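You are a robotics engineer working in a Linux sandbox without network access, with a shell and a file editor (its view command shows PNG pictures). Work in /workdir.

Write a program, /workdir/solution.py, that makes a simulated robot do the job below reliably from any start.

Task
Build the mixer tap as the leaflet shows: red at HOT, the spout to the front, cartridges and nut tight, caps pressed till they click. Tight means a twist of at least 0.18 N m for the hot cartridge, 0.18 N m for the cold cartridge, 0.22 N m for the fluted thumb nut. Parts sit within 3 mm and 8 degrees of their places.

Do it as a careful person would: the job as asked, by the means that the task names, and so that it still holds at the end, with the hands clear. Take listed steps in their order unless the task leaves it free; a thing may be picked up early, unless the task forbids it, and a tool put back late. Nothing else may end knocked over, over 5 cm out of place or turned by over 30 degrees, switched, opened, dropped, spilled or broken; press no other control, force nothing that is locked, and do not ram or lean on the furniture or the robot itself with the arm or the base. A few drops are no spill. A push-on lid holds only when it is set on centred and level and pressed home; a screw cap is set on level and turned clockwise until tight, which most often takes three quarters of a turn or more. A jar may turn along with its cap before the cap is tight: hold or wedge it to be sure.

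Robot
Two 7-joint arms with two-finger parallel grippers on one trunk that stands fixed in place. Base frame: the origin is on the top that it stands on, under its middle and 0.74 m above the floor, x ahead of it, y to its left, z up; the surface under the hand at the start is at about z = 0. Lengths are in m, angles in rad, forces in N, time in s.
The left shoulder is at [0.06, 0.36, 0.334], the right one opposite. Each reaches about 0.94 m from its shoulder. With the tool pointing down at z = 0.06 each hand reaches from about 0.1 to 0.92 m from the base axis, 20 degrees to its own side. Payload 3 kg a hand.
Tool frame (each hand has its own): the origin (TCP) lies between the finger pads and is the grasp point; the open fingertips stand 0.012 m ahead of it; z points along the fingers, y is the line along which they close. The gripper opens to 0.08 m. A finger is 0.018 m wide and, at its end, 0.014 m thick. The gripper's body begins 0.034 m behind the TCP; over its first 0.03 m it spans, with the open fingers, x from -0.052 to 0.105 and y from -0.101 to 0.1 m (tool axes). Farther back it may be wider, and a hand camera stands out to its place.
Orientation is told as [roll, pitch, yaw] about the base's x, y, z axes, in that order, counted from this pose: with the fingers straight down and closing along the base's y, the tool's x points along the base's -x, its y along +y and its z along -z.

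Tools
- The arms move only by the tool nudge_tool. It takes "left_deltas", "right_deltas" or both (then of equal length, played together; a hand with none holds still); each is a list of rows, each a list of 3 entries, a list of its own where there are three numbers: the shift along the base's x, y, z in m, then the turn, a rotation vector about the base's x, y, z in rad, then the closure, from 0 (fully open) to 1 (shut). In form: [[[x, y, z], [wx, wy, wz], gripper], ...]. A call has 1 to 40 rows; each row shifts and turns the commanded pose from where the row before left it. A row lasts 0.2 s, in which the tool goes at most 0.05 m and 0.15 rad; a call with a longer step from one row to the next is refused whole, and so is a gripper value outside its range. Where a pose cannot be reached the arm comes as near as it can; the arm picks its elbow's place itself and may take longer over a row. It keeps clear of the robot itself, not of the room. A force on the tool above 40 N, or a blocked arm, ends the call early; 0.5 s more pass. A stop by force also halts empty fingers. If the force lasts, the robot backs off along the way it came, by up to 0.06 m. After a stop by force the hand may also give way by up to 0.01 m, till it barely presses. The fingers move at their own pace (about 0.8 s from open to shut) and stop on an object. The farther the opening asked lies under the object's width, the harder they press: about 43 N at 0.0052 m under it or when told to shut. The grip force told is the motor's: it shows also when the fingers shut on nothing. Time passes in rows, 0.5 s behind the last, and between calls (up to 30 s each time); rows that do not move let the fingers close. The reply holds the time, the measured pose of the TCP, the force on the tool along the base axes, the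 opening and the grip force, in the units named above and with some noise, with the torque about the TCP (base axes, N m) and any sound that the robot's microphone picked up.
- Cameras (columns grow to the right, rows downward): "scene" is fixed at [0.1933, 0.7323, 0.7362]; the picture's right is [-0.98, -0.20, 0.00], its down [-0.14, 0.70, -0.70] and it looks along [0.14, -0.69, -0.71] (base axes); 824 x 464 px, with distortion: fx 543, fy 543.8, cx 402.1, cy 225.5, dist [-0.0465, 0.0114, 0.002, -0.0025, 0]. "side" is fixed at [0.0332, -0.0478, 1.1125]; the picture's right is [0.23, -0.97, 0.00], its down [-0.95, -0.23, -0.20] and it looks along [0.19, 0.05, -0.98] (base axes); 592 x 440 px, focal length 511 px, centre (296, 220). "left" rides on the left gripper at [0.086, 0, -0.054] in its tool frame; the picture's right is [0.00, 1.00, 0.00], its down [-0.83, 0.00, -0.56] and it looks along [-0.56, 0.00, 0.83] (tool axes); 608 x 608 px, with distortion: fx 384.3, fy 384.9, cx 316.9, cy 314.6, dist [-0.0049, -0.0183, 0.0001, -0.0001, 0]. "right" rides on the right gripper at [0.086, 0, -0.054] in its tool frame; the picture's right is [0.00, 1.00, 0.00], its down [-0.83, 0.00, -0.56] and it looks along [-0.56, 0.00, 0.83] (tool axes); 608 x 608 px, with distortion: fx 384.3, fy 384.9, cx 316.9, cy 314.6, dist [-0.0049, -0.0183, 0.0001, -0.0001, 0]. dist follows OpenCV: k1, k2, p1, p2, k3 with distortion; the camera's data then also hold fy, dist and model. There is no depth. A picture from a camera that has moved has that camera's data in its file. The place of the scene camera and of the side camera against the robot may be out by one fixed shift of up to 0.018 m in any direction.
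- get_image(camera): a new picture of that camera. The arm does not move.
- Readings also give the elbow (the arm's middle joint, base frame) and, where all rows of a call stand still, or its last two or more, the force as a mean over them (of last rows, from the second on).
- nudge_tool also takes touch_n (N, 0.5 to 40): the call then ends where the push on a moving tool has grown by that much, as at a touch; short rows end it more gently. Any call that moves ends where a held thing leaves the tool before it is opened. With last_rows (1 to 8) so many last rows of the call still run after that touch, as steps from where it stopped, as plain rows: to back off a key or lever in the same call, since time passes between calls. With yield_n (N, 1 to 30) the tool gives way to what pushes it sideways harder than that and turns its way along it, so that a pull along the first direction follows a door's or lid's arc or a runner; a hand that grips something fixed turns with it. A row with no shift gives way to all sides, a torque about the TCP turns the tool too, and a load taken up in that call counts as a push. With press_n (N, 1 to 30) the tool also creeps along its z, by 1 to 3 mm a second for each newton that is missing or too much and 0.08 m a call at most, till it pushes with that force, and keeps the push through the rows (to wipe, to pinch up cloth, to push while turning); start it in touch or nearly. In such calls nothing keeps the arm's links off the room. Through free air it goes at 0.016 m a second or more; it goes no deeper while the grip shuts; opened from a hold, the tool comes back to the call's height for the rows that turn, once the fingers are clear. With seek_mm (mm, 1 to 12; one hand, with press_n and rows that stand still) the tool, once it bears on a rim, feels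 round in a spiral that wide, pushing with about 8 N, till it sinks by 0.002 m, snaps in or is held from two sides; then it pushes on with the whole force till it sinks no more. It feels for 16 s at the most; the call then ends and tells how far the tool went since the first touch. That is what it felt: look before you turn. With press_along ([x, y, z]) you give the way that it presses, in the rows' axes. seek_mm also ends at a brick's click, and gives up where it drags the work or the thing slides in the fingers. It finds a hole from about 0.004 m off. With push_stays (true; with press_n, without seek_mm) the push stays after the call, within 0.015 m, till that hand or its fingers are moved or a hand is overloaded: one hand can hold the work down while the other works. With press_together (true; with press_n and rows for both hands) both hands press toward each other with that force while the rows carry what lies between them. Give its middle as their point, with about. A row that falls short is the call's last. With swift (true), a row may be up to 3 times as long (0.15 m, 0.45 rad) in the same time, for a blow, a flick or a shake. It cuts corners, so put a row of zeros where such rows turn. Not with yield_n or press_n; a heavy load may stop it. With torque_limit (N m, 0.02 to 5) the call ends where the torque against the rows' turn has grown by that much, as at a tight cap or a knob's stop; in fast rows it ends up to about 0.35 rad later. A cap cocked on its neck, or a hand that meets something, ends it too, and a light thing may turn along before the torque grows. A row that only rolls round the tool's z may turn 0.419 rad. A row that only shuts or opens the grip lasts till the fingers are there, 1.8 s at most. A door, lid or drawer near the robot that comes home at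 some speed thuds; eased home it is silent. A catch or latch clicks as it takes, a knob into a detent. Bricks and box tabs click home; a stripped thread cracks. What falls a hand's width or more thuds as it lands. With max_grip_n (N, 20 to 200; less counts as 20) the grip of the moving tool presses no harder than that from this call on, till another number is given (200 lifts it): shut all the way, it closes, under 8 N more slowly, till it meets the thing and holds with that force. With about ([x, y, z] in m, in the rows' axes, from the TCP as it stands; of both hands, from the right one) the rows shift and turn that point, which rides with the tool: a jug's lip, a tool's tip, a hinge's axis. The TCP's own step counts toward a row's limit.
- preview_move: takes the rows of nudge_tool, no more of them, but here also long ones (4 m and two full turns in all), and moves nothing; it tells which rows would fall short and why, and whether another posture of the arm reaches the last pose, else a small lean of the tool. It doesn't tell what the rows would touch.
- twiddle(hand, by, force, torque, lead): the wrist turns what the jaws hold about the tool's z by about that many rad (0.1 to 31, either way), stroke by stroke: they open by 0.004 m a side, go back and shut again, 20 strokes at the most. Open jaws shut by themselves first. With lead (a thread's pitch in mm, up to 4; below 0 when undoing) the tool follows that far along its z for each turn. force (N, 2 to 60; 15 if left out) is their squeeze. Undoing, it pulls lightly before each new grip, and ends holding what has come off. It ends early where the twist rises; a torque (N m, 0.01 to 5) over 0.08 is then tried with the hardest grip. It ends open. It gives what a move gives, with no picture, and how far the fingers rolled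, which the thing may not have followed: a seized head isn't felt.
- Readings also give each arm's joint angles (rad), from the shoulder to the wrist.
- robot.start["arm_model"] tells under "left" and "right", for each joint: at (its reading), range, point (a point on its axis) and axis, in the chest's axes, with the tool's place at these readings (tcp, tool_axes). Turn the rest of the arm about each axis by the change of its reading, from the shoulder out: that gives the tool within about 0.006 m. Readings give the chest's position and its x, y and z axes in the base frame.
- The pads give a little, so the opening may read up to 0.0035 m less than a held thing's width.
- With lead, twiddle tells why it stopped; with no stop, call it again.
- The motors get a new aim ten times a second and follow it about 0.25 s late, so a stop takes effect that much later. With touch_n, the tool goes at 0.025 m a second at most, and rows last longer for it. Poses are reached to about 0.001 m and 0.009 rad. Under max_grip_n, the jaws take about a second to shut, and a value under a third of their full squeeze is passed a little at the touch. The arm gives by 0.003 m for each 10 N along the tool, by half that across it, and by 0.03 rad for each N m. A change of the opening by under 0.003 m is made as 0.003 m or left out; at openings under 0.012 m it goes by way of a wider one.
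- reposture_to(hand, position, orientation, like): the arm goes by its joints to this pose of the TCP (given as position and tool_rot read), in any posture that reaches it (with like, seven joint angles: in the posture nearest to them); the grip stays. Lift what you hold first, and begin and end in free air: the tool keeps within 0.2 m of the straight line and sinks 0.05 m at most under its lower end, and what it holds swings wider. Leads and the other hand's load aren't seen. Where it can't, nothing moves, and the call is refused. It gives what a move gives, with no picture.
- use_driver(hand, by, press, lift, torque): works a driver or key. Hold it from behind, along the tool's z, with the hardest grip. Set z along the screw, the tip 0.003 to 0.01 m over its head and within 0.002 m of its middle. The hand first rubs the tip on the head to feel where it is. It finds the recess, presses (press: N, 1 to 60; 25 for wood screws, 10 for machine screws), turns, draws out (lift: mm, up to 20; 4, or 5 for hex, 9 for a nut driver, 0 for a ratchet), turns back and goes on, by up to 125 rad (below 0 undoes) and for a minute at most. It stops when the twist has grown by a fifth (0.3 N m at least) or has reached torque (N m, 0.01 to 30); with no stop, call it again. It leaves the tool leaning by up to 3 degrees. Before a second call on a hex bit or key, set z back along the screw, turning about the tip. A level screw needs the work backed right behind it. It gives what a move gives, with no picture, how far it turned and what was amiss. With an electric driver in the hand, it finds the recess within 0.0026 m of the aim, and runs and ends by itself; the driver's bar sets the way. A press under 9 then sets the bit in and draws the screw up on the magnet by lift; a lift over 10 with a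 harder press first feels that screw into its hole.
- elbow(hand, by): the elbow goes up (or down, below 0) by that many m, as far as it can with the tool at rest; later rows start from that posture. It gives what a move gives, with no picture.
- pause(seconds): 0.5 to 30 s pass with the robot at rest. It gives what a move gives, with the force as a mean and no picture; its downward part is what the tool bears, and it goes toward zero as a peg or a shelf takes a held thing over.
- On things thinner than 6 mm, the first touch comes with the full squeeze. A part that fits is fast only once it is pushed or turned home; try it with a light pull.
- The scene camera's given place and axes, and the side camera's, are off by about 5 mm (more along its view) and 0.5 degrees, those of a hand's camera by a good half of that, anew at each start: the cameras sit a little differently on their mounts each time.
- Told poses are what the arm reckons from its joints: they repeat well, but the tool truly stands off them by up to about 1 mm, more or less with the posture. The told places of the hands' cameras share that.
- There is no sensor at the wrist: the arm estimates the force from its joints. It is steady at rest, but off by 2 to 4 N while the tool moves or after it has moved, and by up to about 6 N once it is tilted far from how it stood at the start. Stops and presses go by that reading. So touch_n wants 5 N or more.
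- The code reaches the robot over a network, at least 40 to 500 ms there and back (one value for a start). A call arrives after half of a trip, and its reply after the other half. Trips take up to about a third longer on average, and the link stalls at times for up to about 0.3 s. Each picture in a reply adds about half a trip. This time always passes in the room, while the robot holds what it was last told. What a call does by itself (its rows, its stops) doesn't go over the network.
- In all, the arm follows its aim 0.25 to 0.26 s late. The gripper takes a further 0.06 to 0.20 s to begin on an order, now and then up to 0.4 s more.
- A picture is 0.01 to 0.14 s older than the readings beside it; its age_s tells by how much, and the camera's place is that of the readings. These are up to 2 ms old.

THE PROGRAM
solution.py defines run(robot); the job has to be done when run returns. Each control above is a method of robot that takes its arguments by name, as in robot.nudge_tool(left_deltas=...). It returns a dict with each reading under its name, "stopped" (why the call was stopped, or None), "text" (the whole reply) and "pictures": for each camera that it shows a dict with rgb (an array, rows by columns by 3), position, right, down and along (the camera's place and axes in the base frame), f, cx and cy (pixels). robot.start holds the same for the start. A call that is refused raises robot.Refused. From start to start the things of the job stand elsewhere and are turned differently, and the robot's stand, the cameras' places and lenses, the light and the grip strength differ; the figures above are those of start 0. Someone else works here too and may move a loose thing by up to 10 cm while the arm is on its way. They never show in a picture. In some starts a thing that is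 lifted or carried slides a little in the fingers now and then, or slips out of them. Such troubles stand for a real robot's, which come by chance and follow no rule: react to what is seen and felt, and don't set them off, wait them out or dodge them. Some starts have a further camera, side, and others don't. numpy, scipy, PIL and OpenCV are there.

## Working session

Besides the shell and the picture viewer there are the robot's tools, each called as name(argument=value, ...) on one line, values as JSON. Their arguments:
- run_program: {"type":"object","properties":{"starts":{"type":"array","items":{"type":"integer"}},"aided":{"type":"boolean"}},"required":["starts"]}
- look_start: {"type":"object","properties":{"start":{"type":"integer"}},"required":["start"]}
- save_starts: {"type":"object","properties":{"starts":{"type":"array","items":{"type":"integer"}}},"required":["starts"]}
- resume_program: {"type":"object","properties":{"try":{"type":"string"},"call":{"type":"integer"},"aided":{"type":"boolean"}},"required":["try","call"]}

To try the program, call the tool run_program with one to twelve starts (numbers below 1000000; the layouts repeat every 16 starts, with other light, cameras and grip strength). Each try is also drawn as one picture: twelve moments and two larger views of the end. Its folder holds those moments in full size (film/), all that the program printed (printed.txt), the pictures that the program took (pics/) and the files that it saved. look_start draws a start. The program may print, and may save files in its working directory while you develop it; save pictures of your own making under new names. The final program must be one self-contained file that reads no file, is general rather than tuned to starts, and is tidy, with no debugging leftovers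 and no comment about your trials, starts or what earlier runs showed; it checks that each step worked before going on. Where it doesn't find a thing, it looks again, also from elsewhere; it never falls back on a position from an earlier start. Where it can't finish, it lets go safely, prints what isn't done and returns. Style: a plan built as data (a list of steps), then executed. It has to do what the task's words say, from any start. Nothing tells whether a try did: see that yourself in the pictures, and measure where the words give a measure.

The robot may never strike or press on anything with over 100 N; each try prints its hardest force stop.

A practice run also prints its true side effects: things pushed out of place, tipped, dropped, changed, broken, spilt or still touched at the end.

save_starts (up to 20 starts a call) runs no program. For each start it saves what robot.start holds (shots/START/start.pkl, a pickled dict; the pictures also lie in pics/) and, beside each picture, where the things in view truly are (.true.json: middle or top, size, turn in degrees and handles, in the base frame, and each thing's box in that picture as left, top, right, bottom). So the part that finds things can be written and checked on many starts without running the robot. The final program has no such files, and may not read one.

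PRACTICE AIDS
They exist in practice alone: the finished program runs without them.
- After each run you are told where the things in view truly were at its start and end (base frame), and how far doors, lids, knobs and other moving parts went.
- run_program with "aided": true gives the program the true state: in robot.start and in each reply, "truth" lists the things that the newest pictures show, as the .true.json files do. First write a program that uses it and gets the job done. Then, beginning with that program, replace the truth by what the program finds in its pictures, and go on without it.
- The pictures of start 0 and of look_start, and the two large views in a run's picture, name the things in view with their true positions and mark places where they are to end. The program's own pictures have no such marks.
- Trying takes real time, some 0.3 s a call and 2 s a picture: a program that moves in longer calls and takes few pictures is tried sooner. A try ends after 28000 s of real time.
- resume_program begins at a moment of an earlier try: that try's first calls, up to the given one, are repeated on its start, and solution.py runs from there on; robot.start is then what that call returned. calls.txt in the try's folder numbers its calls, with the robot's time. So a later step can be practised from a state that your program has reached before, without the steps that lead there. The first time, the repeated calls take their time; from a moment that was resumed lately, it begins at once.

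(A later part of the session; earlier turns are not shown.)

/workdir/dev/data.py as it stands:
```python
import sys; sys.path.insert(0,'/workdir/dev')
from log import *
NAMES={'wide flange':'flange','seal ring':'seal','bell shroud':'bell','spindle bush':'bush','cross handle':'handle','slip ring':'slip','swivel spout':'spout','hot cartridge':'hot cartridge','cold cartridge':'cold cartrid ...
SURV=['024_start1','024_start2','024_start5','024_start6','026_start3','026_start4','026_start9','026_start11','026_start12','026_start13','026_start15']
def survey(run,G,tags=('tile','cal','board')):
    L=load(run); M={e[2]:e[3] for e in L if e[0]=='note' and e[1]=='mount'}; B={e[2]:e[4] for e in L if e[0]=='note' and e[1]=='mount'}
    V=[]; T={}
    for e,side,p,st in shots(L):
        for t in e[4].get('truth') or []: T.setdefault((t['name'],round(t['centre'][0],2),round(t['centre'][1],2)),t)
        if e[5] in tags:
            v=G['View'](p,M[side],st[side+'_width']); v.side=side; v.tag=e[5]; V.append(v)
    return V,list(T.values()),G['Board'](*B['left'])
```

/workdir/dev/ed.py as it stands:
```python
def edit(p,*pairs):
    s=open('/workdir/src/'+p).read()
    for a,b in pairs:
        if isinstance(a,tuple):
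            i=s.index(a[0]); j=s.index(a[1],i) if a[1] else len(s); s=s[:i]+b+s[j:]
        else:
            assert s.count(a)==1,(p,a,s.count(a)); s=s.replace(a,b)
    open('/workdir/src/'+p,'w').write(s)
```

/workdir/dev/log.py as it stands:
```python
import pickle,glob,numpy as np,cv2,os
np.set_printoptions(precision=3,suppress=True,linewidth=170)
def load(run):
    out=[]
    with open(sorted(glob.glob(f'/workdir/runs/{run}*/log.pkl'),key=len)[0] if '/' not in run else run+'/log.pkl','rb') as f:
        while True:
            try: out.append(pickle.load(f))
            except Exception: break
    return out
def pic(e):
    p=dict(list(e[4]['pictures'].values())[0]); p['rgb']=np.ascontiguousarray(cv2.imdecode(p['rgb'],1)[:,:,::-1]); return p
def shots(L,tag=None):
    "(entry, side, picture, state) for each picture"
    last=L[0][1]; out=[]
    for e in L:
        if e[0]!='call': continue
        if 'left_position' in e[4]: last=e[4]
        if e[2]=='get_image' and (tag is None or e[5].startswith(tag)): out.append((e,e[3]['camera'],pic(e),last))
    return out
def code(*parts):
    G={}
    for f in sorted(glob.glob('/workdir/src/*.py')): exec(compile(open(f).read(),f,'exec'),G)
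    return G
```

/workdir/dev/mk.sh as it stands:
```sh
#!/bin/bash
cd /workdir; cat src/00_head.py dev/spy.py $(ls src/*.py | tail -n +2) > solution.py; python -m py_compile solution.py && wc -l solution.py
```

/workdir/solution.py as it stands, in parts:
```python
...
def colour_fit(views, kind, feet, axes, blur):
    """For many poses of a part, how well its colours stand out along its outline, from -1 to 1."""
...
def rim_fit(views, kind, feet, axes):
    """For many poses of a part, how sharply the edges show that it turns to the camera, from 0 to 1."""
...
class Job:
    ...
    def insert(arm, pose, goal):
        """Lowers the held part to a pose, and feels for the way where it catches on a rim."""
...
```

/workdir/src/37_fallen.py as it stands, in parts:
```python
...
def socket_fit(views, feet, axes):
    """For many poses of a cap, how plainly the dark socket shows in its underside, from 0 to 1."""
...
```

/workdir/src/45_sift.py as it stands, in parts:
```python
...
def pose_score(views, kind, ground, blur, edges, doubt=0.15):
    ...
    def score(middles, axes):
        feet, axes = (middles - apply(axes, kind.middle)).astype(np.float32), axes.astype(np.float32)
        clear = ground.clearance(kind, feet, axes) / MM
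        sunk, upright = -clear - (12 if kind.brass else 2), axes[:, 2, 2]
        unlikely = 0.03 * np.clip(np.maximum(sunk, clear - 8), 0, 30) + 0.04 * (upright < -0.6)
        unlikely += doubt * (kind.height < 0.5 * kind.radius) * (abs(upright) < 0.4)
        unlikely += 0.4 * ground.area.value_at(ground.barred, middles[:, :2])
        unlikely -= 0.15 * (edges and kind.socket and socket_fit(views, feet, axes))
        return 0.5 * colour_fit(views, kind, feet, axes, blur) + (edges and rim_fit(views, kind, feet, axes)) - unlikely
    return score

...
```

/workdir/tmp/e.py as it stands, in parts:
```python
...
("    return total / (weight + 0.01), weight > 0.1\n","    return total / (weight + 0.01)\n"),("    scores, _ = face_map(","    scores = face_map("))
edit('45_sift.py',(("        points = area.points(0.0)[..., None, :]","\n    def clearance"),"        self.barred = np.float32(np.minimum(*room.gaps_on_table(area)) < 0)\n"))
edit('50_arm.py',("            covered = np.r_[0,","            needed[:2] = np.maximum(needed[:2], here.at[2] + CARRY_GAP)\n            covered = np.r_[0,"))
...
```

View /workdir/tmp/a.png

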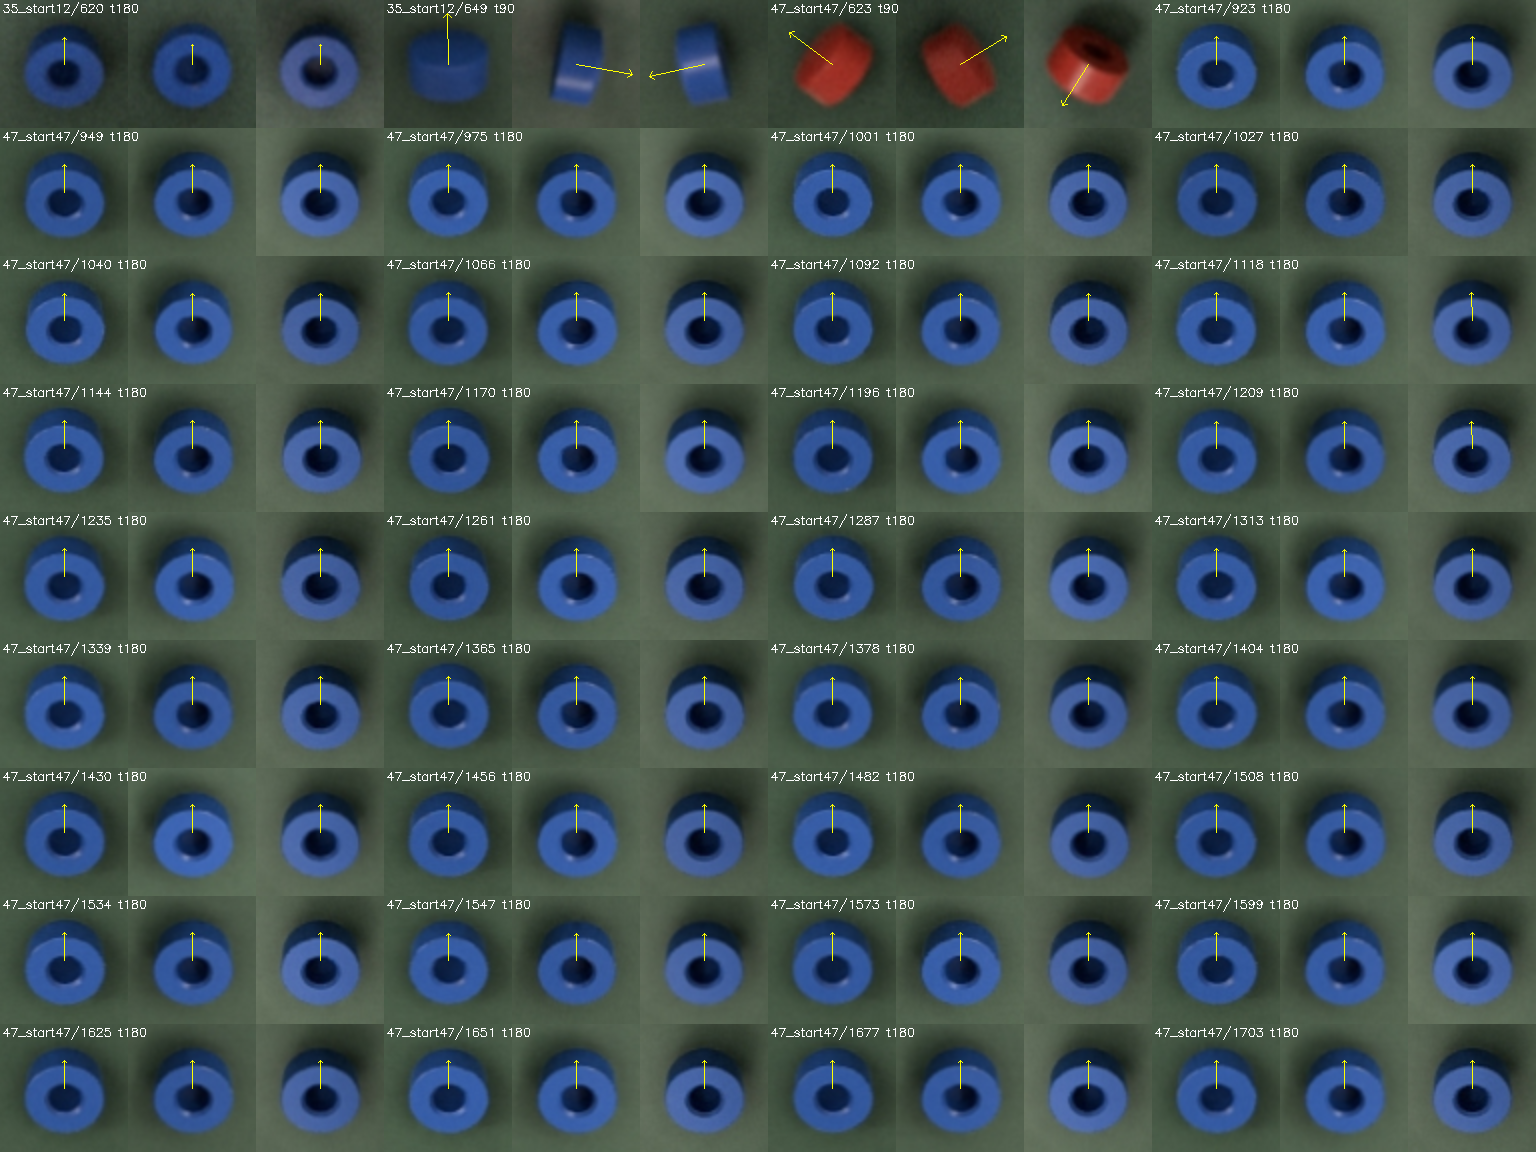

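```bash
cd /workdir && python - <<'E'
import sys; sys.path.insert(0,'dev')
from ed import edit
edit('45_sift.py',('''        unlikely -= 0.15 * (edges and kind.socket and socket_fit(views, feet, axes))
        return 0.5 * colour_fit(views, kind, feet, axes, blur) + (edges and rim_fit(views, kind, feet, axes)) - unlikely
''','''        fit = 0.5 * colour_fit(views, kind, feet, axes, blur)
        if edges:
            fit = fit + rim_fit(views, kind, feet, axes) + (kind.socket and 0.15 * socket_fit(views, feet, axes))
        return fit - unlikely
'''))
E
bash dev/mk.sh; cat dev/resume.py >> solution.py; echo "resume(21,(386,-87,60),23,'047_start47')" >> solution.py; tail -1 solution.py
```

```text
2586 solution.py
resume(21,(386,-87,60),23,'047_start47')
```

resume_program(try="047_start47", call=688, aided=true)

```text
start 47: the program ran to its end; ended at 1875 s after 174 calls; force stops 0; side effects: none; picture: runs/051_start47/film.png
truly, at the start (base frame, m): wide flange middle [0.494, 0.064, 0.005], turned -15.0 degrees; seal ring middle [0.262, 0.457, 0.027], turned -84.0 degrees; bell shroud middle [0.104, 0.235, 0.022], turned -35.0 degrees; spindle bush middle [0.366, 0.354, 0.006], turned 43.0 degrees; cross handle middle [0.496, 0.167, 0.007], turned -168.0 degrees; slip ring middle [0.274, 0.35, 0.027], turned -84.0 degrees; wide flange middle [0.302, -0.409, 0.005], turned -165.0 degrees; seal ring middle [0.351, -0.12, 0.027], turned -92.0 degrees; bell shroud middle [0.269, -0.258, 0.022], turned 87.0 degrees; spindle bush middle [0.171, -0.179, 0.006], turned -92.0 degrees; cross handle middle [0.502, -0.058, 0.007], turned -6.0 degrees; slip ring middle [0.348, -0.228, 0.027], turned -92.0 degrees; swivel spout middle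 [0.228, 0.142, 0.023], turned 128.0 degrees; hot cartridge middle [0.268, 0.403, 0.034], turned -84.0 degrees; index cap middle [0.41, 0.389, 0.006], turned -72.0 degrees; cold cartridge middle [0.35, -0.174, 0.034], turned -92.0 degrees
truly, at the end (base frame, m): wide flange middle [0.369, 0.148, 0.029], turned 5.0 degrees; bell shroud middle [0.37, 0.149, 0.056], turned 26.0 degrees; cross handle middle [0.369, 0.148, 0.084], turned 180.0 degrees; slip ring middle [0.274, 0.35, 0.027], turned -84.0 degrees; wide flange middle [0.369, -0.008, 0.029], turned -146.0 degrees; bell shroud middle [0.369, -0.008, 0.056], turned 103.0 degrees; spindle bush middle [0.37, -0.008, 0.083], turned -152.0 degrees; cross handle middle [0.37, -0.007, 0.084], turned -180.0 degrees; slip ring middle [0.353, -0.244, 0.027], turned -91.0 degrees; swivel spout middle [0.228, 0.142, 0.023], turned 128.0 degrees; index cap middle [0.37, 0.148, 0.099], turned -64.0 degrees; cold cartridge middle [0.37, -0.008, 0.069], turned 22.0 degrees; index cap middle [0.37, -0.008, 0.097], turned 163.0 degrees; fluted thumb nut middle [0.22, -0.058, 0.01], turned -38.0 degrees
8 old views
While trying to set the blue cap on the cold seat: the blue cap did not go onto its place.
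While trying to set the blue cap on the cold seat: the blue cap slipped out of the left hand.
The tap is built.
real 332 cpu 31
```

```bash
cd /workdir && export OMP_NUM_THREADS=1; python dev/notes.py 051_start47 | cut -c1-200 | head -60; cat runs/047_start45/printed.txt | cut -c1-200| tail -8; python dev/notes.py 047_start45 | sed -n '/^2[5-9][0-9] \|^3[0-2][0-9] /p' | cut -c1-200; bash dev/mk.sh; cat dev/resume.py >> solution.py; echo "resume(12,(250,-200,60),13,'047_start45')" >> solution.py
```

```text
60 plan blue cap left [386, -87, 17] yaw -1.8 lean 0.5 
74 in blue cap 96.6/93.0
75 TROUBLE the blue cap did not go onto its place
77 TROUBLE the blue cap slipped out of the left hand
91 sift blue cap 1.26>1.37 [239, -152, 5] t180 | true [239, -153, 6] t176
91 plan blue cap right [242, -152, 16] yaw -0.0 lean 0.92 ASIDE
101 in blue cap 3.0/2.9
117 sift blue cap 1.11>1.11 [384, -385, 11] t90 | true [384, -385, 11] t87
117 plan blue cap right [382, -385, 15] yaw 6.0 lean -0.2 ASIDE
127 in blue cap 1.3/2.1
143 sift blue cap 1.26>1.25 [383, -380, 5] t0 | true [383, -380, 6] t0
143 plan blue cap right [383, -380, 14] yaw -0.7 lean 0 
156 in blue cap 92.5/93.0
While trying to set the bell on the cold seat: no bell is to be seen.
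While trying to set the bell on the cold seat: no bell is to be seen.
While trying to set the bell on the cold seat: no bell is to be seen.
While trying to set the bell on the cold seat: no bell is to be seen.
While trying to set the bell on the cold seat: no bell is to be seen.
While trying to set the bell on the cold seat: no bell is to be seen.
Not done: set the bell on the cold seat; set the bush on the hot seat; set the bush on the cold seat; set the handle on the hot seat; press the part on the hot seat home; set the handle on the cold se
real 1835 cpu 311
273 gauge cold cartridge 0.0002999999999999947
273 plan bell left [114, -76, 44] yaw -0.5 lean 0.5 
284 in bell 34.0/34.0
289 plan bell left [112, -160, 44] yaw -6.0 lean 0.5 
299 drop bell 15 22
300 TROUBLE the bell slipped out of the left hand
315 sift bell 0.50>0.42 [336, -209, 57] t90 | true [369, -52, 56] t0
321 sift bell 0.50>0.46 [360, -96, 39] t90 | true [369, -52, 56] t0
327 sift bell 0.55>0.43 [335, -216, 46] t94 | true [369, -52, 56] t0
2586 solution.py
```

resume_program(try="047_start45", call=300, aided=true)

```text
start 45: the program ran to its end; ended at 1188 s after 151 calls; force stops 0; side effects: none; picture: runs/052_start45/film.png
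truly, at the start (base frame, m): wide flange middle [0.52, -0.066, 0.005], turned -106.0 degrees; seal ring middle [0.091, 0.139, 0.027], turned -61.0 degrees; bell shroud middle [0.114, -0.074, 0.022], turned 33.0 degrees; spindle bush middle [0.417, 0.056, 0.006], turned -101.0 degrees; cross handle middle [0.358, 0.128, 0.007], turned -23.0 degrees; slip ring middle [0.143, 0.044, 0.027], turned -61.0 degrees; wide flange middle [0.378, -0.597, 0.005], turned -1.0 degrees; seal ring middle [0.247, -0.35, 0.027], turned -121.0 degrees; bell shroud middle [0.112, -0.159, 0.022], turned 53.0 degrees; spindle bush middle [0.461, -0.126, 0.006], turned 143.0 degrees; cross handle middle [0.526, -0.167, 0.007], turned 168.0 degrees; slip ring middle [0.193, -0.443, 0.027], turned -121.0 degrees; swivel spout middle [0.235, -0.042, 0.023], turned 5.0 degrees; hot cartridge middle [0.117, 0.092, 0.034], turned -61.0 degrees; index cap middle [0.365, 0.059, 0.006], turned -93.0 degrees; cold cartridge middle [0.22, -0.396, 0.034], turned -121.0 degrees
truly, at the end (base frame, m): wide flange middle [0.369, -0.052, 0.029], turned -106.0 degrees; seal ring middle [0.37, -0.208, 0.049], turned -104.0 degrees; bell shroud middle [0.369, -0.052, 0.056], turned 13.0 degrees; spindle bush middle [0.417, 0.056, 0.006], turned -101.0 degrees; cross handle middle [0.358, 0.128, 0.007], turned -23.0 degrees; slip ring middle [0.143, 0.044, 0.027], turned -61.0 degrees; wide flange middle [0.37, -0.208, 0.029], turned 59.0 degrees; bell shroud middle [0.37, -0.208, 0.056], turned 163.0 degrees; spindle bush middle [0.461, -0.126, 0.006], turned 143.0 degrees; cross handle middle [0.526, -0.167, 0.007], turned 168.0 degrees; slip ring middle [0.193, -0.443, 0.027], turned -121.0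 degrees; swivel spout middle [0.235, -0.042, 0.023], turned 5.0 degrees; hot cartridge middle [0.37, -0.052, 0.069], turned -17.0 degrees; index cap middle [0.365, 0.059, 0.006], turned -93.0 degrees; cold cartridge middle [0.37, -0.208, 0.069], turned -117.0 degrees; index cap middle [0.438, -0.495, 0.006], turned -60.0 degrees
8 old views
While trying to set the bell on the cold seat: the bell is not where it was.
The tap is built.
real 288 cpu 39
```

```bash
cd /workdir; cat dev/inject.py; bash dev/mk.sh; cat dev/inject.py >> solution.py; echo "Butter.P=0.2" >> solution.py; df -h /workdir | tail -1; grep oom_kill /sys/fs/cgroup/memory.events 2>/dev/null
```

```text
class Butter(Spy):
    "Practice only: opens the jaws for a moment in the middle of some carries."
    P = 0.3; KINDS = None
    def __init__(s, robot):
        super().__init__(robot); s.job = None; s.done = set()
        s.rng = np.random.default_rng(int(abs(robot.start['pictures']['scene']['position'][0]) * 1e7) % 100000)
    def nudge_tool(s, **kw):
        call = _Spy.__getattr__(s, 'nudge_tool')
        key = next(k for k in kw if k.endswith('_deltas')); rows = kw[key]; step = len(s.job.room.fitted)
        arm = s.job.arms[0]
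        if s.tag.startswith('carry') and arm.hold and len(rows) > 5 and len(kw) == 1 and step not in s.done:
            s.done.add(step)
            if s.rng.random() < s.P and (not s.KINDS or arm.hold.kind.name in s.KINDS):
                k = int(s.rng.integers(1, len(rows) - 2))
                g = max(0.0, 1 - (float(arm.read('width')) + 0.008) / 0.08)
                call(**{key: (rows[:k] + [[r[0], r[1], g] for r in rows[k:k + 3]])[:40]})
                note(s.job, 'drop', arm.hold.kind.name, k, len(rows))
                print('dropped', arm.hold.kind.name, end='; ')
                return call(**{key: [arm.row()]})
        return call(**kw)


_Job = Job
def Job(robot):
    robot.job = _Job(robot)
    return robot.job
_Spy = Spy
def run(robot, _run=run):
    global Spy
    Spy = lambda r: Butter(r)
    _run(robot)
2586 solution.py
/dev/vda        252G  6.5G   75G   8% /
```

run_program(starts=[54,55,56,57,58,59,60,61,62,63], aided=true)

```text
start 54: the program ran to its end; ended at 2325 s after 1032 calls; force stops 0; side effects: none; picture: runs/053_start54/film.png
truly, at the start (base frame, m): wide flange middle [0.089, -0.06, 0.005], turned 22.0 degrees; seal ring middle [0.262, 0.041, 0.027], turned -58.0 degrees; bell shroud middle [0.35, 0.212, 0.022], turned 37.0 degrees; spindle bush middle [0.396, 0.033, 0.006], turned 159.0 degrees; cross handle middle [0.154, 0.128, 0.007], turned -114.0 degrees; slip ring middle [0.319, -0.051, 0.027], turned -58.0 degrees; wide flange middle [0.509, -0.31, 0.005], turned 3.0 degrees; seal ring middle [0.145, -0.471, 0.027], turned -60.0 degrees; bell shroud middle [0.538, -0.496, 0.022], turned -91.0 degrees; spindle bush middle [0.295, -0.251, 0.006], turned 46.0 degrees; cross handle middle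 [0.494, -0.103, 0.007], turned -5.0 degrees; slip ring middle [0.199, -0.565, 0.027], turned -60.0 degrees; swivel spout middle [0.212, -0.244, 0.023], turned -23.0 degrees; hot cartridge middle [0.29, -0.005, 0.034], turned -58.0 degrees; index cap middle [0.275, 0.11, 0.006], turned 27.0 degrees; cold cartridge middle [0.172, -0.518, 0.034], turned -60.0 degrees
truly, at the end (base frame, m): wide flange middle [0.369, -0.308, 0.029], turned 21.0 degrees; bell shroud middle [0.369, -0.152, 0.056], turned 12.0 degrees; cross handle middle [0.37, -0.308, 0.084], turned -90.0 degrees; slip ring middle [0.37, -0.231, 0.043], turned -23.0 degrees; wide flange middle [0.37, -0.152, 0.029], turned 37.0 degrees; seal ring middle [0.37, -0.308, 0.049], turned -22.0 degrees; bell shroud middle [0.371, -0.308, 0.056], turned 15.0 degrees; cross handle middle [0.369, -0.152, 0.084], turned 0.0 degrees; slip ring middle [0.371, -0.23, 0.079], turned 35.0 degrees; swivel spout middle [0.32, -0.231, 0.068], turned -90.0 degrees; index cap middle [0.37, -0.152, 0.099], turned -33.0 degrees; cold cartridge middle [0.37, -0.308, 0.069], turned -176.0 degrees; index cap middle [0.37, -0.308, 0.098], turned -134.0 degrees; fluted thumb nut middle [0.37, -0.23, 0.092], turned 31.0 degrees
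While trying to set the flange on the hot seat: the flange is not where it was.
dropped flange; While trying to set the flange on the hot seat: the flange slipped out of the right hand.
dropped hot cartridge; While trying to set the hot cartridge on the hot seat: the hot cartridge slipped out of the left hand.
While trying to set the hot cartridge on the hot seat: the hot cartridge slipped out of the left hand.
While trying to set the hot cartridge on the hot seat: the hot cartridge slipped out of the right hand.
dropped bell; While trying to set the bell on the cold seat: the bell slipped out of the right hand.
dropped handle; While trying to set the handle on the hot seat: the handle slipped out of the left hand.
dropped blue cap; While trying to set the blue cap on the cold seat: the blue cap slipped out of the right hand.
dropped nut; While trying to set the nut on the middle seat: the nut slipped out of the right hand.
The tap is built.
real 1947 cpu 248

start 55: the program ran to its end; ended at 1633 s after 712 calls; force stops 0; side effects: none; picture: runs/053_start55/film.png
truly, at the start (base frame, m): wide flange middle [0.604, 0.269, 0.005], turned -113.0 degrees; seal ring middle [0.332, 0.317, 0.027], turned -101.0 degrees; bell shroud middle [0.474, 0.06, 0.022], turned 34.0 degrees; spindle bush middle [0.281, 0.388, 0.006], turned 38.0 degrees; cross handle middle [0.472, 0.183, 0.007], turned 170.0 degrees; slip ring middle [0.31, 0.211, 0.027], turned -101.0 degrees; wide flange middle [0.152, -0.026, 0.005], turned 122.0 degrees; seal ring middle [0.334, -0.294, 0.027], turned -83.0 degrees; bell shroud middle [0.459, -0.181, 0.022], turned 135.0 degrees; spindle bush middle [0.213, -0.186, 0.006], turned 87.0 degrees; cross handle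 middle [0.44, -0.296, 0.007], turned -113.0 degrees; slip ring middle [0.347, -0.401, 0.027], turned -83.0 degrees; swivel spout middle [0.281, -0.001, 0.023], turned -4.0 degrees; hot cartridge middle [0.321, 0.264, 0.034], turned -101.0 degrees; index cap middle [0.41, 0.291, 0.006], turned -101.0 degrees; cold cartridge middle [0.341, -0.348, 0.034], turned -83.0 degrees
truly, at the end (base frame, m): wide flange middle [0.369, -0.108, 0.029], turned -173.0 degrees; bell shroud middle [0.369, 0.047, 0.056], turned 14.0 degrees; cross handle middle [0.37, 0.047, 0.084], turned 90.0 degrees; slip ring middle [0.37, -0.031, 0.043], turned -159.0 degrees; wide flange middle [0.37, 0.048, 0.029], turned 162.0 degrees; seal ring middle [0.37, -0.108, 0.049], turned -80.0 degrees; bell shroud middle [0.37, -0.109, 0.056], turned 113.0 degrees; spindle bush middle [0.37, 0.048, 0.083], turned -177.0 degrees; cross handle middle [0.37, -0.108, 0.084], turned -90.0 degrees; slip ring middle [0.371, -0.03, 0.079], turned -24.0 degrees; swivel spout middle [0.32, -0.031, 0.068], turned -89.0 degrees; hot cartridge middle [0.37, 0.048, 0.069], turned 123.0 degrees; index cap middle [0.37, 0.048, 0.098], turned 167.0 degrees; cold cartridge middle [0.37, -0.108, 0.069], turned -57.0 degrees; index cap middle [0.37, -0.108, 0.098], turned -18.0 degrees; fluted thumb nut middle [0.37, -0.03, 0.092], turned -65.0 degrees
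While trying to set the hot cartridge on the hot seat: the hot cartridge slipped out of the right hand.
dropped bush; While trying to set the bush on the hot seat: the bush slipped out of the left hand.
While trying to set the red cap on the hot seat: the red cap slipped out of the left hand.
dropped blue cap; While trying to set the blue cap on the cold seat: the blue cap slipped out of the right hand.
The tap is built.
real 1441 cpu 171

start 56: the program ran to its end; ended at 1970 s after 771 calls; force stops 0; side effects: none; picture: runs/053_start56/film.png
truly, at the start (base frame, m): wide flange middle [0.49, 0.123, 0.005], turned -44.0 degrees; seal ring middle [0.191, 0.401, 0.027], turned -67.0 degrees; bell shroud middle [0.621, 0.4, 0.022], turned -36.0 degrees; spindle bush middle [0.375, 0.293, 0.006], turned -75.0 degrees; cross handle middle [0.217, 0.554, 0.007], turned -147.0 degrees; slip ring middle [0.234, 0.302, 0.027], turned -67.0 degrees; wide flange middle [0.482, 0.297, 0.005], turned 15.0 degrees; seal ring middle [0.167, -0.007, 0.027], turned -100.0 degrees; bell shroud middle [0.227, -0.288, 0.022], turned -129.0 degrees; spindle bush middle [0.382, -0.079, 0.006], turned 17.0 degrees; cross handle middle [0.495, -0.152, 0.007], turned -100.0 degrees; slip ring middle [0.148, -0.114, 0.027], turned -100.0 degrees; swivel spout middle [0.244, 0.172, 0.023], turned -7.0 degrees; hot cartridge middle [0.212, 0.352, 0.034], turned -67.0 degrees; index cap middle [0.477, 0.397, 0.006], turned 52.0 degrees; cold cartridge middle [0.158, -0.06, 0.034], turned -100.0 degrees
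truly, at the end (base frame, m): wide flange middle [0.369, 0.198, 0.029], turned -44.0 degrees; seal ring middle [0.37, 0.042, 0.049], turned -147.0 degrees; bell shroud middle [0.369, 0.198, 0.056], turned -74.0 degrees; spindle bush middle [0.37, 0.198, 0.083], turned -73.0 degrees; cross handle middle [0.37, 0.042, 0.084], turned 90.0 degrees; slip ring middle [0.37, 0.12, 0.043], turned -67.0 degrees; wide flange middle [0.37, 0.042, 0.029], turned -105.0 degrees; seal ring middle [0.37, 0.198, 0.049], turned -174.0 degrees; bell shroud middle [0.371, 0.043, 0.056], turned -148.0 degrees; spindle bush middle [0.37, 0.042, 0.083], turned 27.0 degrees; cross handle middle [0.37, 0.199, 0.084], turned -89.0 degrees; slip ring middle [0.371, 0.119, 0.079], turned -127.0 degrees; swivel spout middle [0.32, 0.12, 0.068], turned -91.0 degrees; hot cartridge middle [0.37, 0.198, 0.069], turned -37.0 degrees; index cap middle [0.37, 0.198, 0.098], turned 11.0 degrees; cold cartridge middle [0.37, 0.042, 0.069], turned -117.0 degrees
dropped seal; While trying to set the seal on the hot seat: the seal slipped out of the left hand.
While trying to set the seal on the hot seat: the seal slipped out of the right hand.
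While trying to set the hot cartridge on the hot seat: the hot cartridge slipped out of the left hand.
dropped bush; While trying to set the bush on the cold seat: the bush slipped out of the right hand.
While trying to set the slip ring on the middle seat: the slip ring is not where it was.
The tap is built.
real 1692 cpu 155

start 57: the program ran to its end; ended at 1282 s after 547 calls; force stops 1, the hardest at 40 N; side effects: none; picture: runs/053_start57/film.png
truly, at the start (base frame, m): wide flange middle [0.38, 0.299, 0.005], turned 111.0 degrees; seal ring middle [0.252, 0.405, 0.027], turned -70.0 degrees; bell shroud middle [0.493, 0.202, 0.022], turned 119.0 degrees; spindle bush middle [0.478, 0.461, 0.006], turned -91.0 degrees; cross handle middle [0.053, 0.215, 0.007], turned -93.0 degrees; slip ring middle [0.289, 0.304, 0.027], turned -70.0 degrees; wide flange middle [0.158, 0.122, 0.005], turned -34.0 degrees; seal ring middle [0.277, -0.206, 0.027], turned -123.0 degrees; bell shroud middle [0.515, -0.243, 0.022], turned 115.0 degrees; spindle bush middle [0.469, -0.18, 0.006], turned 151.0 degrees; cross handle middle [0.489, -0.032, 0.007], turned -111.0 degrees; slip ring middle [0.218, -0.297, 0.027], turned -123.0 degrees; swivel spout middle [0.257, 0.152, 0.023], turned -7.0 degrees; hot cartridge middle [0.271, 0.355, 0.034], turned -70.0 degrees; index cap middle [0.445, 0.304, 0.006], turned -52.0 degrees; cold cartridge middle [0.248, -0.251, 0.034], turned -123.0 degrees
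truly, at the end (base frame, m): wide flange middle [0.369, 0.148, 0.029], turned 91.0 degrees; seal ring middle [0.37, 0.148, 0.049], turned -143.0 degrees; bell shroud middle [0.37, 0.149, 0.056], turned 99.0 degrees; spindle bush middle [0.37, 0.149, 0.083], turned -150.0 degrees; cross handle middle [0.37, -0.008, 0.084], turned -90.0 degrees; slip ring middle [0.37, 0.069, 0.043], turned -124.0 degrees; wide flange middle [0.369, -0.008, 0.029], turned -34.0 degrees; seal ring middle [0.37, -0.008, 0.049], turned -100.0 degrees; bell shroud middle [0.37, -0.008, 0.056], turned 135.0 degrees; spindle bush middle [0.37, -0.008, 0.083], turned 170.0 degrees; cross handle middle [0.37, 0.148, 0.084], turned -90.0 degrees; slip ring middle [0.371, 0.07, 0.079], turned -146.0 degrees; swivel spout middle [0.32, 0.07, 0.068], turned -90.0 degrees; hot cartridge middle [0.37, 0.148, 0.069], turned -58.0 degrees; index cap middle [0.37, 0.148, 0.098], turned -151.0 degrees; cold cartridge middle [0.37, -0.008, 0.069], turned -98.0 degrees
The tap is built.
real 1108 cpu 79

start 58: the program ran to its end; ended at 1805 s after 722 calls; force stops 0; side effects: none; picture: runs/053_start58/film.png
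truly, at the start (base frame, m): wide flange middle [0.229, 0.339, 0.005], turned 174.0 degrees; seal ring middle [0.317, 0.31, 0.027], turned -74.0 degrees; bell shroud middle [0.23, 0.2, 0.022], turned 17.0 degrees; spindle bush middle [0.219, -0.057, 0.006], turned 94.0 degrees; cross handle middle [0.152, 0.062, 0.007], turned -163.0 degrees; slip ring middle [0.347, 0.206, 0.027], turned -74.0 degrees; wide flange middle [0.226, -0.486, 0.005], turned -173.0 degrees; seal ring middle [0.244, -0.258, 0.027], turned -97.0 degrees; bell shroud middle [0.168, -0.169, 0.022], turned -162.0 degrees; spindle bush middle [0.455, -0.385, 0.006], turned 38.0 degrees; cross handle middle [0.45, -0.198, 0.007], turned 111.0 degrees; slip ring middle [0.232, -0.365, 0.027], turned -97.0 degrees; swivel spout middle [0.24, 0.067, 0.023], turned -1.0 degrees; hot cartridge middle [0.332, 0.258, 0.034], turned -74.0 degrees; index cap middle [0.409, 0.228, 0.006], turned -35.0 degrees; cold cartridge middle [0.238, -0.311, 0.034], turned -97.0 degrees
truly, at the end (base frame, m): wide flange middle [0.369, 0.048, 0.029], turned -125.0 degrees; seal ring middle [0.37, 0.048, 0.049], turned -97.0 degrees; bell shroud middle [0.369, 0.048, 0.056], turned -5.0 degrees; spindle bush middle [0.37, -0.108, 0.083], turned 180.0 degrees; cross handle middle [0.371, 0.048, 0.084], turned -91.0 degrees; slip ring middle [0.369, -0.03, 0.043], turned -101.0 degrees; wide flange middle [0.37, -0.109, 0.029], turned -153.0 degrees; seal ring middle [0.37, -0.108, 0.049], turned 153.0 degrees; bell shroud middle [0.369, -0.108, 0.056], turned 137.0 degrees; spindle bush middle [0.37, 0.048, 0.083], turned 78.0 degrees; cross handle middle [0.369, -0.109, 0.084], turned 92.0 degrees; slip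 ring middle [0.371, -0.03, 0.079], turned -86.0 degrees; swivel spout middle [0.32, -0.032, 0.068], turned -89.0 degrees; hot cartridge middle [0.37, 0.048, 0.069], turned -99.0 degrees; index cap middle [0.37, 0.048, 0.097], turned 25.0 degrees; cold cartridge middle [0.37, -0.108, 0.069], turned -77.0 degrees
dropped seal; While trying to set the seal on the cold seat: the seal slipped out of the right hand.
dropped cold cartridge; While trying to set the cold cartridge on the cold seat: the cold cartridge slipped out of the right hand.
dropped bush; While trying to set the bush on the hot seat: the bush slipped out of the left hand.
The tap is built.
real 1553 cpu 140

start 59: the program ran to its end; ended at 1485 s after 643 calls; force stops 0; side effects: none; picture: runs/053_start59/film.png
truly, at the start (base frame, m): wide flange middle [0.451, 0.05, 0.005], turned -172.0 degrees; seal ring middle [0.345, 0.17, 0.027], turned -97.0 degrees; bell shroud middle [0.532, 0.045, 0.022], turned -122.0 degrees; spindle bush middle [0.267, 0.075, 0.006], turned -112.0 degrees; cross handle middle [0.141, 0.162, 0.007], turned -108.0 degrees; slip ring middle [0.332, 0.063, 0.027], turned -97.0 degrees; wide flange middle [0.488, -0.039, 0.005], turned -177.0 degrees; seal ring middle [0.181, -0.249, 0.027], turned -82.0 degrees; bell shroud middle [0.204, -0.167, 0.022], turned 125.0 degrees; spindle bush middle [0.189, -0.436, 0.006], turned 29.0 degrees; cross handle middle [0.5, -0.341, 0.007], turned -113.0 degrees; slip ring middle [0.195, -0.356, 0.027], turned -82.0 degrees; swivel spout middle [0.226, -0.054, 0.023], turned 46.0 degrees; hot cartridge middle [0.338, 0.116, 0.034], turned -97.0 degrees; index cap middle [0.5, 0.159, 0.006], turned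 -93.0 degrees; cold cartridge middle [0.188, -0.303, 0.034], turned -82.0 degrees
truly, at the end (base frame, m): wide flange middle [0.37, -0.209, 0.029], turned 127.0 degrees; seal ring middle [0.37, -0.052, 0.049], turned -120.0 degrees; bell shroud middle [0.369, -0.052, 0.056], turned -162.0 degrees; spindle bush middle [0.37, -0.052, 0.083], turned -132.0 degrees; cross handle middle [0.37, -0.052, 0.084], turned -90.0 degrees; slip ring middle [0.369, -0.13, 0.043], turned -103.0 degrees; wide flange middle [0.369, -0.052, 0.029], turned -178.0 degrees; seal ring middle [0.37, -0.208, 0.049], turned -104.0 degrees; bell shroud middle [0.369, -0.209, 0.056], turned 145.0 degrees; spindle bush middle [0.37, -0.208, 0.083], turned 89.0 degrees; cross handle middle [0.371, -0.208, 0.084], turned -90.0 degrees; slip ring middle [0.371, -0.13, 0.079], turned -66.0 degrees; swivel spout middle [0.32, -0.133, 0.068], turned -88.0 degrees; hot cartridge middle [0.37, -0.052, 0.069], turned -116.0 degrees; index cap middle [0.37, -0.052, 0.099], turned -74.0 degrees; cold cartridge middle [0.37, -0.208, 0.069], turned -117.0 degrees
dropped handle; While trying to set the handle on the cold seat: the handle slipped out of the right hand.
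dropped nut; While trying to set the nut on the middle seat: the nut slipped out of the left hand.
The tap is built.
real 1221 cpu 102

start 60: the program ran to its end; ended at 2436 s after 1069 calls; force stops 0; side effects: none; picture: runs/053_start60/film.png
truly, at the start (base frame, m): wide flange middle [0.182, 0.711, 0.005], turned 38.0 degrees; seal ring middle [0.197, 0.593, 0.027], turned -104.0 degrees; bell shroud middle [0.479, 0.618, 0.022], turned 31.0 degrees; spindle bush middle [0.479, 0.426, 0.006], turned -64.0 degrees; cross handle middle [0.377, 0.495, 0.007], turned -106.0 degrees; slip ring middle [0.17, 0.489, 0.027], turned -104.0 degrees; wide flange middle [0.4, 0.025, 0.005], turned -94.0 degrees; seal ring middle [0.174, 0.12, 0.027], turned -75.0 degrees; bell shroud middle [0.303, 0.012, 0.022], turned 165.0 degrees; spindle bush middle [0.417, 0.105, 0.006], turned -148.0 degrees; cross handle middle [0.224, -0.087, 0.007], turned 179.0 degrees; slip ring middle [0.202, 0.016, 0.027], turned -75.0 degrees; swivel spout middle [0.239, 0.348, 0.023], turned 179.0 degrees; hot cartridge middle [0.183, 0.541, 0.034], turned -104.0 degrees; index cap middle [0.308, 0.553, 0.006], turned -78.0 degrees; cold cartridge middle [0.188, 0.068, 0.034], turned -75.0 degrees
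truly, at the end (base frame, m): wide flange middle [0.369, 0.192, 0.029], turned -42.0 degrees; seal ring middle [0.37, 0.192, 0.049], turned 160.0 degrees; bell shroud middle [0.37, 0.347, 0.056], turned 170.0 degrees; spindle bush middle [0.37, 0.348, 0.083], turned 93.0 degrees; cross handle middle [0.37, 0.348, 0.084], turned -180.0 degrees; slip ring middle [0.37, 0.27, 0.043], turned -141.0 degrees; wide flange middle [0.369, 0.348, 0.029], turned -94.0 degrees; seal ring middle [0.37, 0.348, 0.049], turned 100.0 degrees; bell shroud middle [0.37, 0.191, 0.056], turned -4.0 degrees; spindle bush middle [0.37, 0.192, 0.083], turned -128.0 degrees; cross handle middle [0.37, 0.192, 0.084], turned -91.0 degrees; slip ring middle [0.371, 0.269, 0.079], turned -146.0 degrees; swivel spout middle [0.32, 0.269, 0.068], turned -89.0 degrees; hot cartridge middle [0.37, 0.348, 0.069], turned -156.0 degrees; index cap middle [0.37, 0.348, 0.098], turned -132.0 degrees; cold cartridge middle [0.37, 0.192, 0.069], turned -37.0 degrees
dropped bell; While trying to set the bell on the cold seat: the bell slipped out of the left hand.
While trying to set the bell on the cold seat: the hand met something on its way down to the bell.
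While trying to set the bell on the cold seat: the hand met something on its way down to the bell.
While trying to set the bell on the cold seat: the hand met something on its way down to the bell.
While trying to set the bell on the cold seat: the hand met something on its way down to the bell.
While trying to set the bell on the cold seat: the hand met something on its way down to the bell.
While trying to set the bush on the cold seat: the hand met something on its way down to the bush.
dropped red cap; While trying to set the red cap on the hot seat: the red cap slipped out of the left hand.
While trying to set the blue cap on the cold seat: the blue cap slipped out of the right hand.
While trying to set the slip ring on the middle seat: the left hand cannot bring the slip ring to its place.
While trying to set the slip ring on the middle seat: the slip ring slipped out of the left hand.
The tap is built.
real 2108 cpu 236

start 61: the program ran to its end; ended at 1920 s after 952 calls; force stops 0; side effects: mx bell1 on the floor; picture: runs/053_start61/film.png
truly, at the start (base frame, m): wide flange middle [0.52, -0.066, 0.005], turned -106.0 degrees; seal ring middle [0.091, 0.139, 0.027], turned -61.0 degrees; bell shroud middle [0.114, -0.074, 0.022], turned 33.0 degrees; spindle bush middle [0.417, 0.056, 0.006], turned -101.0 degrees; cross handle middle [0.358, 0.128, 0.007], turned -23.0 degrees; slip ring middle [0.143, 0.044, 0.027], turned -61.0 degrees; wide flange middle [0.378, -0.597, 0.005], turned -1.0 degrees; seal ring middle [0.247, -0.35, 0.027], turned -121.0 degrees; bell shroud middle [0.112, -0.159, 0.022], turned 53.0 degrees; spindle bush middle [0.461, -0.127, 0.006], turned 143.0 degrees; cross handle middle [0.526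, -0.167, 0.007], turned 168.0 degrees; slip ring middle [0.192, -0.443, 0.027], turned -121.0 degrees; swivel spout middle [0.235, -0.042, 0.023], turned 5.0 degrees; hot cartridge middle [0.117, 0.092, 0.034], turned -61.0 degrees; index cap middle [0.365, 0.059, 0.006], turned -93.0 degrees; cold cartridge middle [0.22, -0.396, 0.034], turned -121.0 degrees
truly, at the end (base frame, m): wide flange middle [0.369, -0.052, 0.029], turned -106.0 degrees; seal ring middle [0.37, -0.208, 0.049], turned -101.0 degrees; bell shroud middle [0.369, -0.052, 0.056], turned 13.0 degrees; spindle bush middle [0.417, 0.056, 0.006], turned -101.0 degrees; cross handle middle [0.358, 0.128, 0.007], turned -23.0 degrees; slip ring middle [0.143, 0.044, 0.027], turned -61.0 degrees; wide flange middle [0.369, -0.208, 0.029], turned 59.0 degrees; seal ring middle [0.37, -0.052, 0.049], turned -100.0 degrees; bell shroud middle [0.003, -0.927, -0.719], turned 76.0 degrees; spindle bush middle [0.461, -0.127, 0.006], turned 143.0 degrees; cross handle middle [0.526, -0.167, 0.007], turned 168.0 degrees; slip ring middle [0.192, -0.443, 0.027], turned -121.0 degrees; swivel spout middle [0.235, -0.042, 0.023], turned 5.0 degrees; hot cartridge middle [0.37, -0.052, 0.069], turned -95.0 degrees; index cap middle [0.365, 0.059, 0.006], turned -93.0 degrees; cold cartridge middle [0.37, -0.208, 0.069], turned -115.0 degrees
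While trying to set the flange on the cold seat: the flange is not where it was.
dropped bell; While trying to set the bell on the cold seat: the bell slipped out of the left hand.
While trying to set the bell on the cold seat: no bell is to be seen.
While trying to set the bell on the cold seat: no bell is to be seen.
While trying to set the bell on the cold seat: no bell is to be seen.
While trying to set the bell on the cold seat: no bell is to be seen.
While trying to set the bell on the cold seat: no bell is to be seen.
While trying to set the bell on the cold seat: no bell is to be seen.
While trying to set the bell on the cold seat: no bell is to be seen.
Not done: set the bell on the cold seat; set the bush on the hot seat; set the bush on the cold seat; set the handle on the hot seat; press the part on the hot seat home; set the handle on the cold seat; press the part on the cold seat home; set the red cap on the hot seat; press the part on the hot seat home; set the blue cap on the cold seat; press the part on the cold seat home; set the slip ring on the middle seat; set the spout on the middle seat; set the slip ring on the middle seat; turn the spout to the front; set the nut on the middle seat; tighten the part on the middle seat; turn the spout to the front.
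real 1588 cpu 267

start 62: the program ran to its end; ended at 1970 s after 745 calls; force stops 0; side effects: none; picture: runs/053_start62/film.png
truly, at the start (base frame, m): wide flange middle [0.112, 0.19, 0.005], turned -9.0 degrees; seal ring middle [0.254, 0.228, 0.027], turned -87.0 degrees; bell shroud middle [0.128, -0.138, 0.022], turned 107.0 degrees; spindle bush middle [0.353, 0.273, 0.006], turned -100.0 degrees; cross handle middle [0.504, -0.075, 0.007], turned 67.0 degrees; slip ring middle [0.26, 0.12, 0.027], turned -87.0 degrees; wide flange middle [0.443, -0.545, 0.005], turned -131.0 degrees; seal ring middle [0.255, -0.295, 0.027], turned -75.0 degrees; bell shroud middle [0.484, -0.219, 0.022], turned -11.0 degrees; spindle bush middle [0.141, -0.205, 0.006], turned -54.0 degrees; cross handle middle [0.383, -0.376, 0.007], turned -72.0 degrees; slip ring middle [0.282, -0.399, 0.027], turned -75.0 degrees; swivel spout middle [0.244, -0.104, 0.023], turned -5.0 degrees; hot cartridge middle [0.257, 0.174, 0.034], turned -87.0 degrees; index cap middle [0.485, 0.133, 0.006], turned 83.0 degrees; cold cartridge middle [0.269, -0.347, 0.034], turned -75.0 degrees
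truly, at the end (base frame, m): wide flange middle [0.369, -0.052, 0.029], turned 71.0 degrees; seal ring middle [0.37, -0.052, 0.049], turned -121.0 degrees; bell shroud middle [0.369, -0.209, 0.056], turned 47.0 degrees; spindle bush middle [0.37, -0.208, 0.083], turned -156.0 degrees; cross handle middle [0.37, -0.053, 0.084], turned 90.0 degrees; slip ring middle [0.371, -0.13, 0.079], turned -17.0 degrees; wide flange middle [0.369, -0.208, 0.029], turned -112.0 degrees; seal ring middle [0.37, -0.208, 0.049], turned 70.0 degrees; bell shroud middle [0.369, -0.052, 0.056], turned -11.0 degrees; spindle bush middle [0.37, -0.052, 0.083], turned -115.0 degrees; cross handle middle [0.371, -0.207, 0.084], turned -90.0 degrees; slip ring middle [0.37, -0.131, 0.043], turned -60.0 degrees; swivel spout middle [0.32, -0.132, 0.068], turned -88.0 degrees; hot cartridge middle [0.37, -0.052, 0.069], turned -119.0 degrees; index cap middle [0.37, -0.052, 0.097], turned 89.0 degrees; cold cartridge middle [0.37, -0.208, 0.069], turned -56.0 degrees
dropped seal; While trying to set the seal on the hot seat: the seal slipped out of the right hand.
dropped bush; While trying to set the bush on the cold seat: the bush slipped out of the left hand.
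dropped slip ring; While trying to set the slip ring on the middle seat: the slip ring slipped out of the right hand.
dropped spout; While trying to set the spout on the middle seat: the spout slipped out of the right hand.
While trying to set the slip ring on the middle seat: the slip ring slipped out of the right hand.
The tap is built.
real 1652 cpu 153

start 63: the program ran to its end; ended at 2189 s after 867 calls; force stops 0; side effects: none; picture: runs/053_start63/film.png
truly, at the start (base frame, m): wide flange middle [0.494, 0.064, 0.005], turned -15.0 degrees; seal ring middle [0.262, 0.457, 0.027], turned -84.0 degrees; bell shroud middle [0.104, 0.235, 0.022], turned -35.0 degrees; spindle bush middle [0.366, 0.354, 0.006], turned 43.0 degrees; cross handle middle [0.496, 0.167, 0.007], turned -168.0 degrees; slip ring middle [0.274, 0.35, 0.027], turned -84.0 degrees; wide flange middle [0.302, -0.409, 0.005], turned -165.0 degrees; seal ring middle [0.351, -0.12, 0.027], turned -92.0 degrees; bell shroud middle [0.269, -0.258, 0.022], turned 87.0 degrees; spindle bush middle [0.171, -0.179, 0.006], turned -92.0 degrees; cross handle middle [0.502, -0.058, 0.007], turned -6.0 degrees; slip ring middle [0.348, -0.228, 0.027], turned -92.0 degrees; swivel spout middle [0.228, 0.142, 0.023], turned 128.0 degrees; hot cartridge middle [0.268, 0.403, 0.034], turned -84.0 degrees; index cap middle [0.41, 0.389, 0.006], turned -72.0 degrees; cold cartridge middle [0.35, -0.174, 0.034], turned -92.0 degrees
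truly, at the end (base frame, m): wide flange middle [0.369, 0.148, 0.029], turned -15.0 degrees; seal ring middle [0.37, -0.008, 0.049], turned -180.0 degrees; bell shroud middle [0.369, -0.008, 0.056], turned -147.0 degrees; spindle bush middle [0.37, 0.148, 0.083], turned 1.0 degrees; cross handle middle [0.37, 0.149, 0.084], turned 180.0 degrees; slip ring middle [0.37, 0.069, 0.043], turned -102.0 degrees; wide flange middle [0.369, -0.008, 0.029], turned -106.0 degrees; seal ring middle [0.37, 0.148, 0.049], turned -81.0 degrees; bell shroud middle [0.369, 0.148, 0.056], turned 126.0 degrees; spindle bush middle [0.37, -0.008, 0.083], turned 3.0 degrees; cross handle middle [0.37, -0.007, 0.084], turned 0.0 degrees; slip ring middle [0.37, 0.069, 0.079], turned -72.0 degrees; swivel spout middle [0.32, 0.07, 0.068], turned -91.0 degrees; hot cartridge middle [0.37, 0.148, 0.069], turned -58.0 degrees; index cap middle [0.37, 0.148, 0.098], turned -152.0 degrees; cold cartridge middle [0.37, -0.008, 0.069], turned -114.0 degrees
dropped flange; While trying to set the flange on the cold seat: the flange slipped out of the right hand.
dropped bell; While trying to set the bell on the hot seat: the bell slipped out of the left hand.
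While trying to set the bush on the cold seat: the bush is not where it was.
dropped bush; While trying to set the bush on the cold seat: the bush slipped out of the right hand.
dropped handle; While trying to set the handle on the cold seat: the handle slipped out of the right hand.
While trying to set the slip ring on the middle seat: the left arm finds no clear way.
dropped spout; While trying to set the spout on the middle seat: the spout slipped out of the right hand.
dropped slip ring; While trying to set the slip ring on the middle seat: the slip ring slipped out of the left hand.
The tap is built.
real 1812 cpu 202
```

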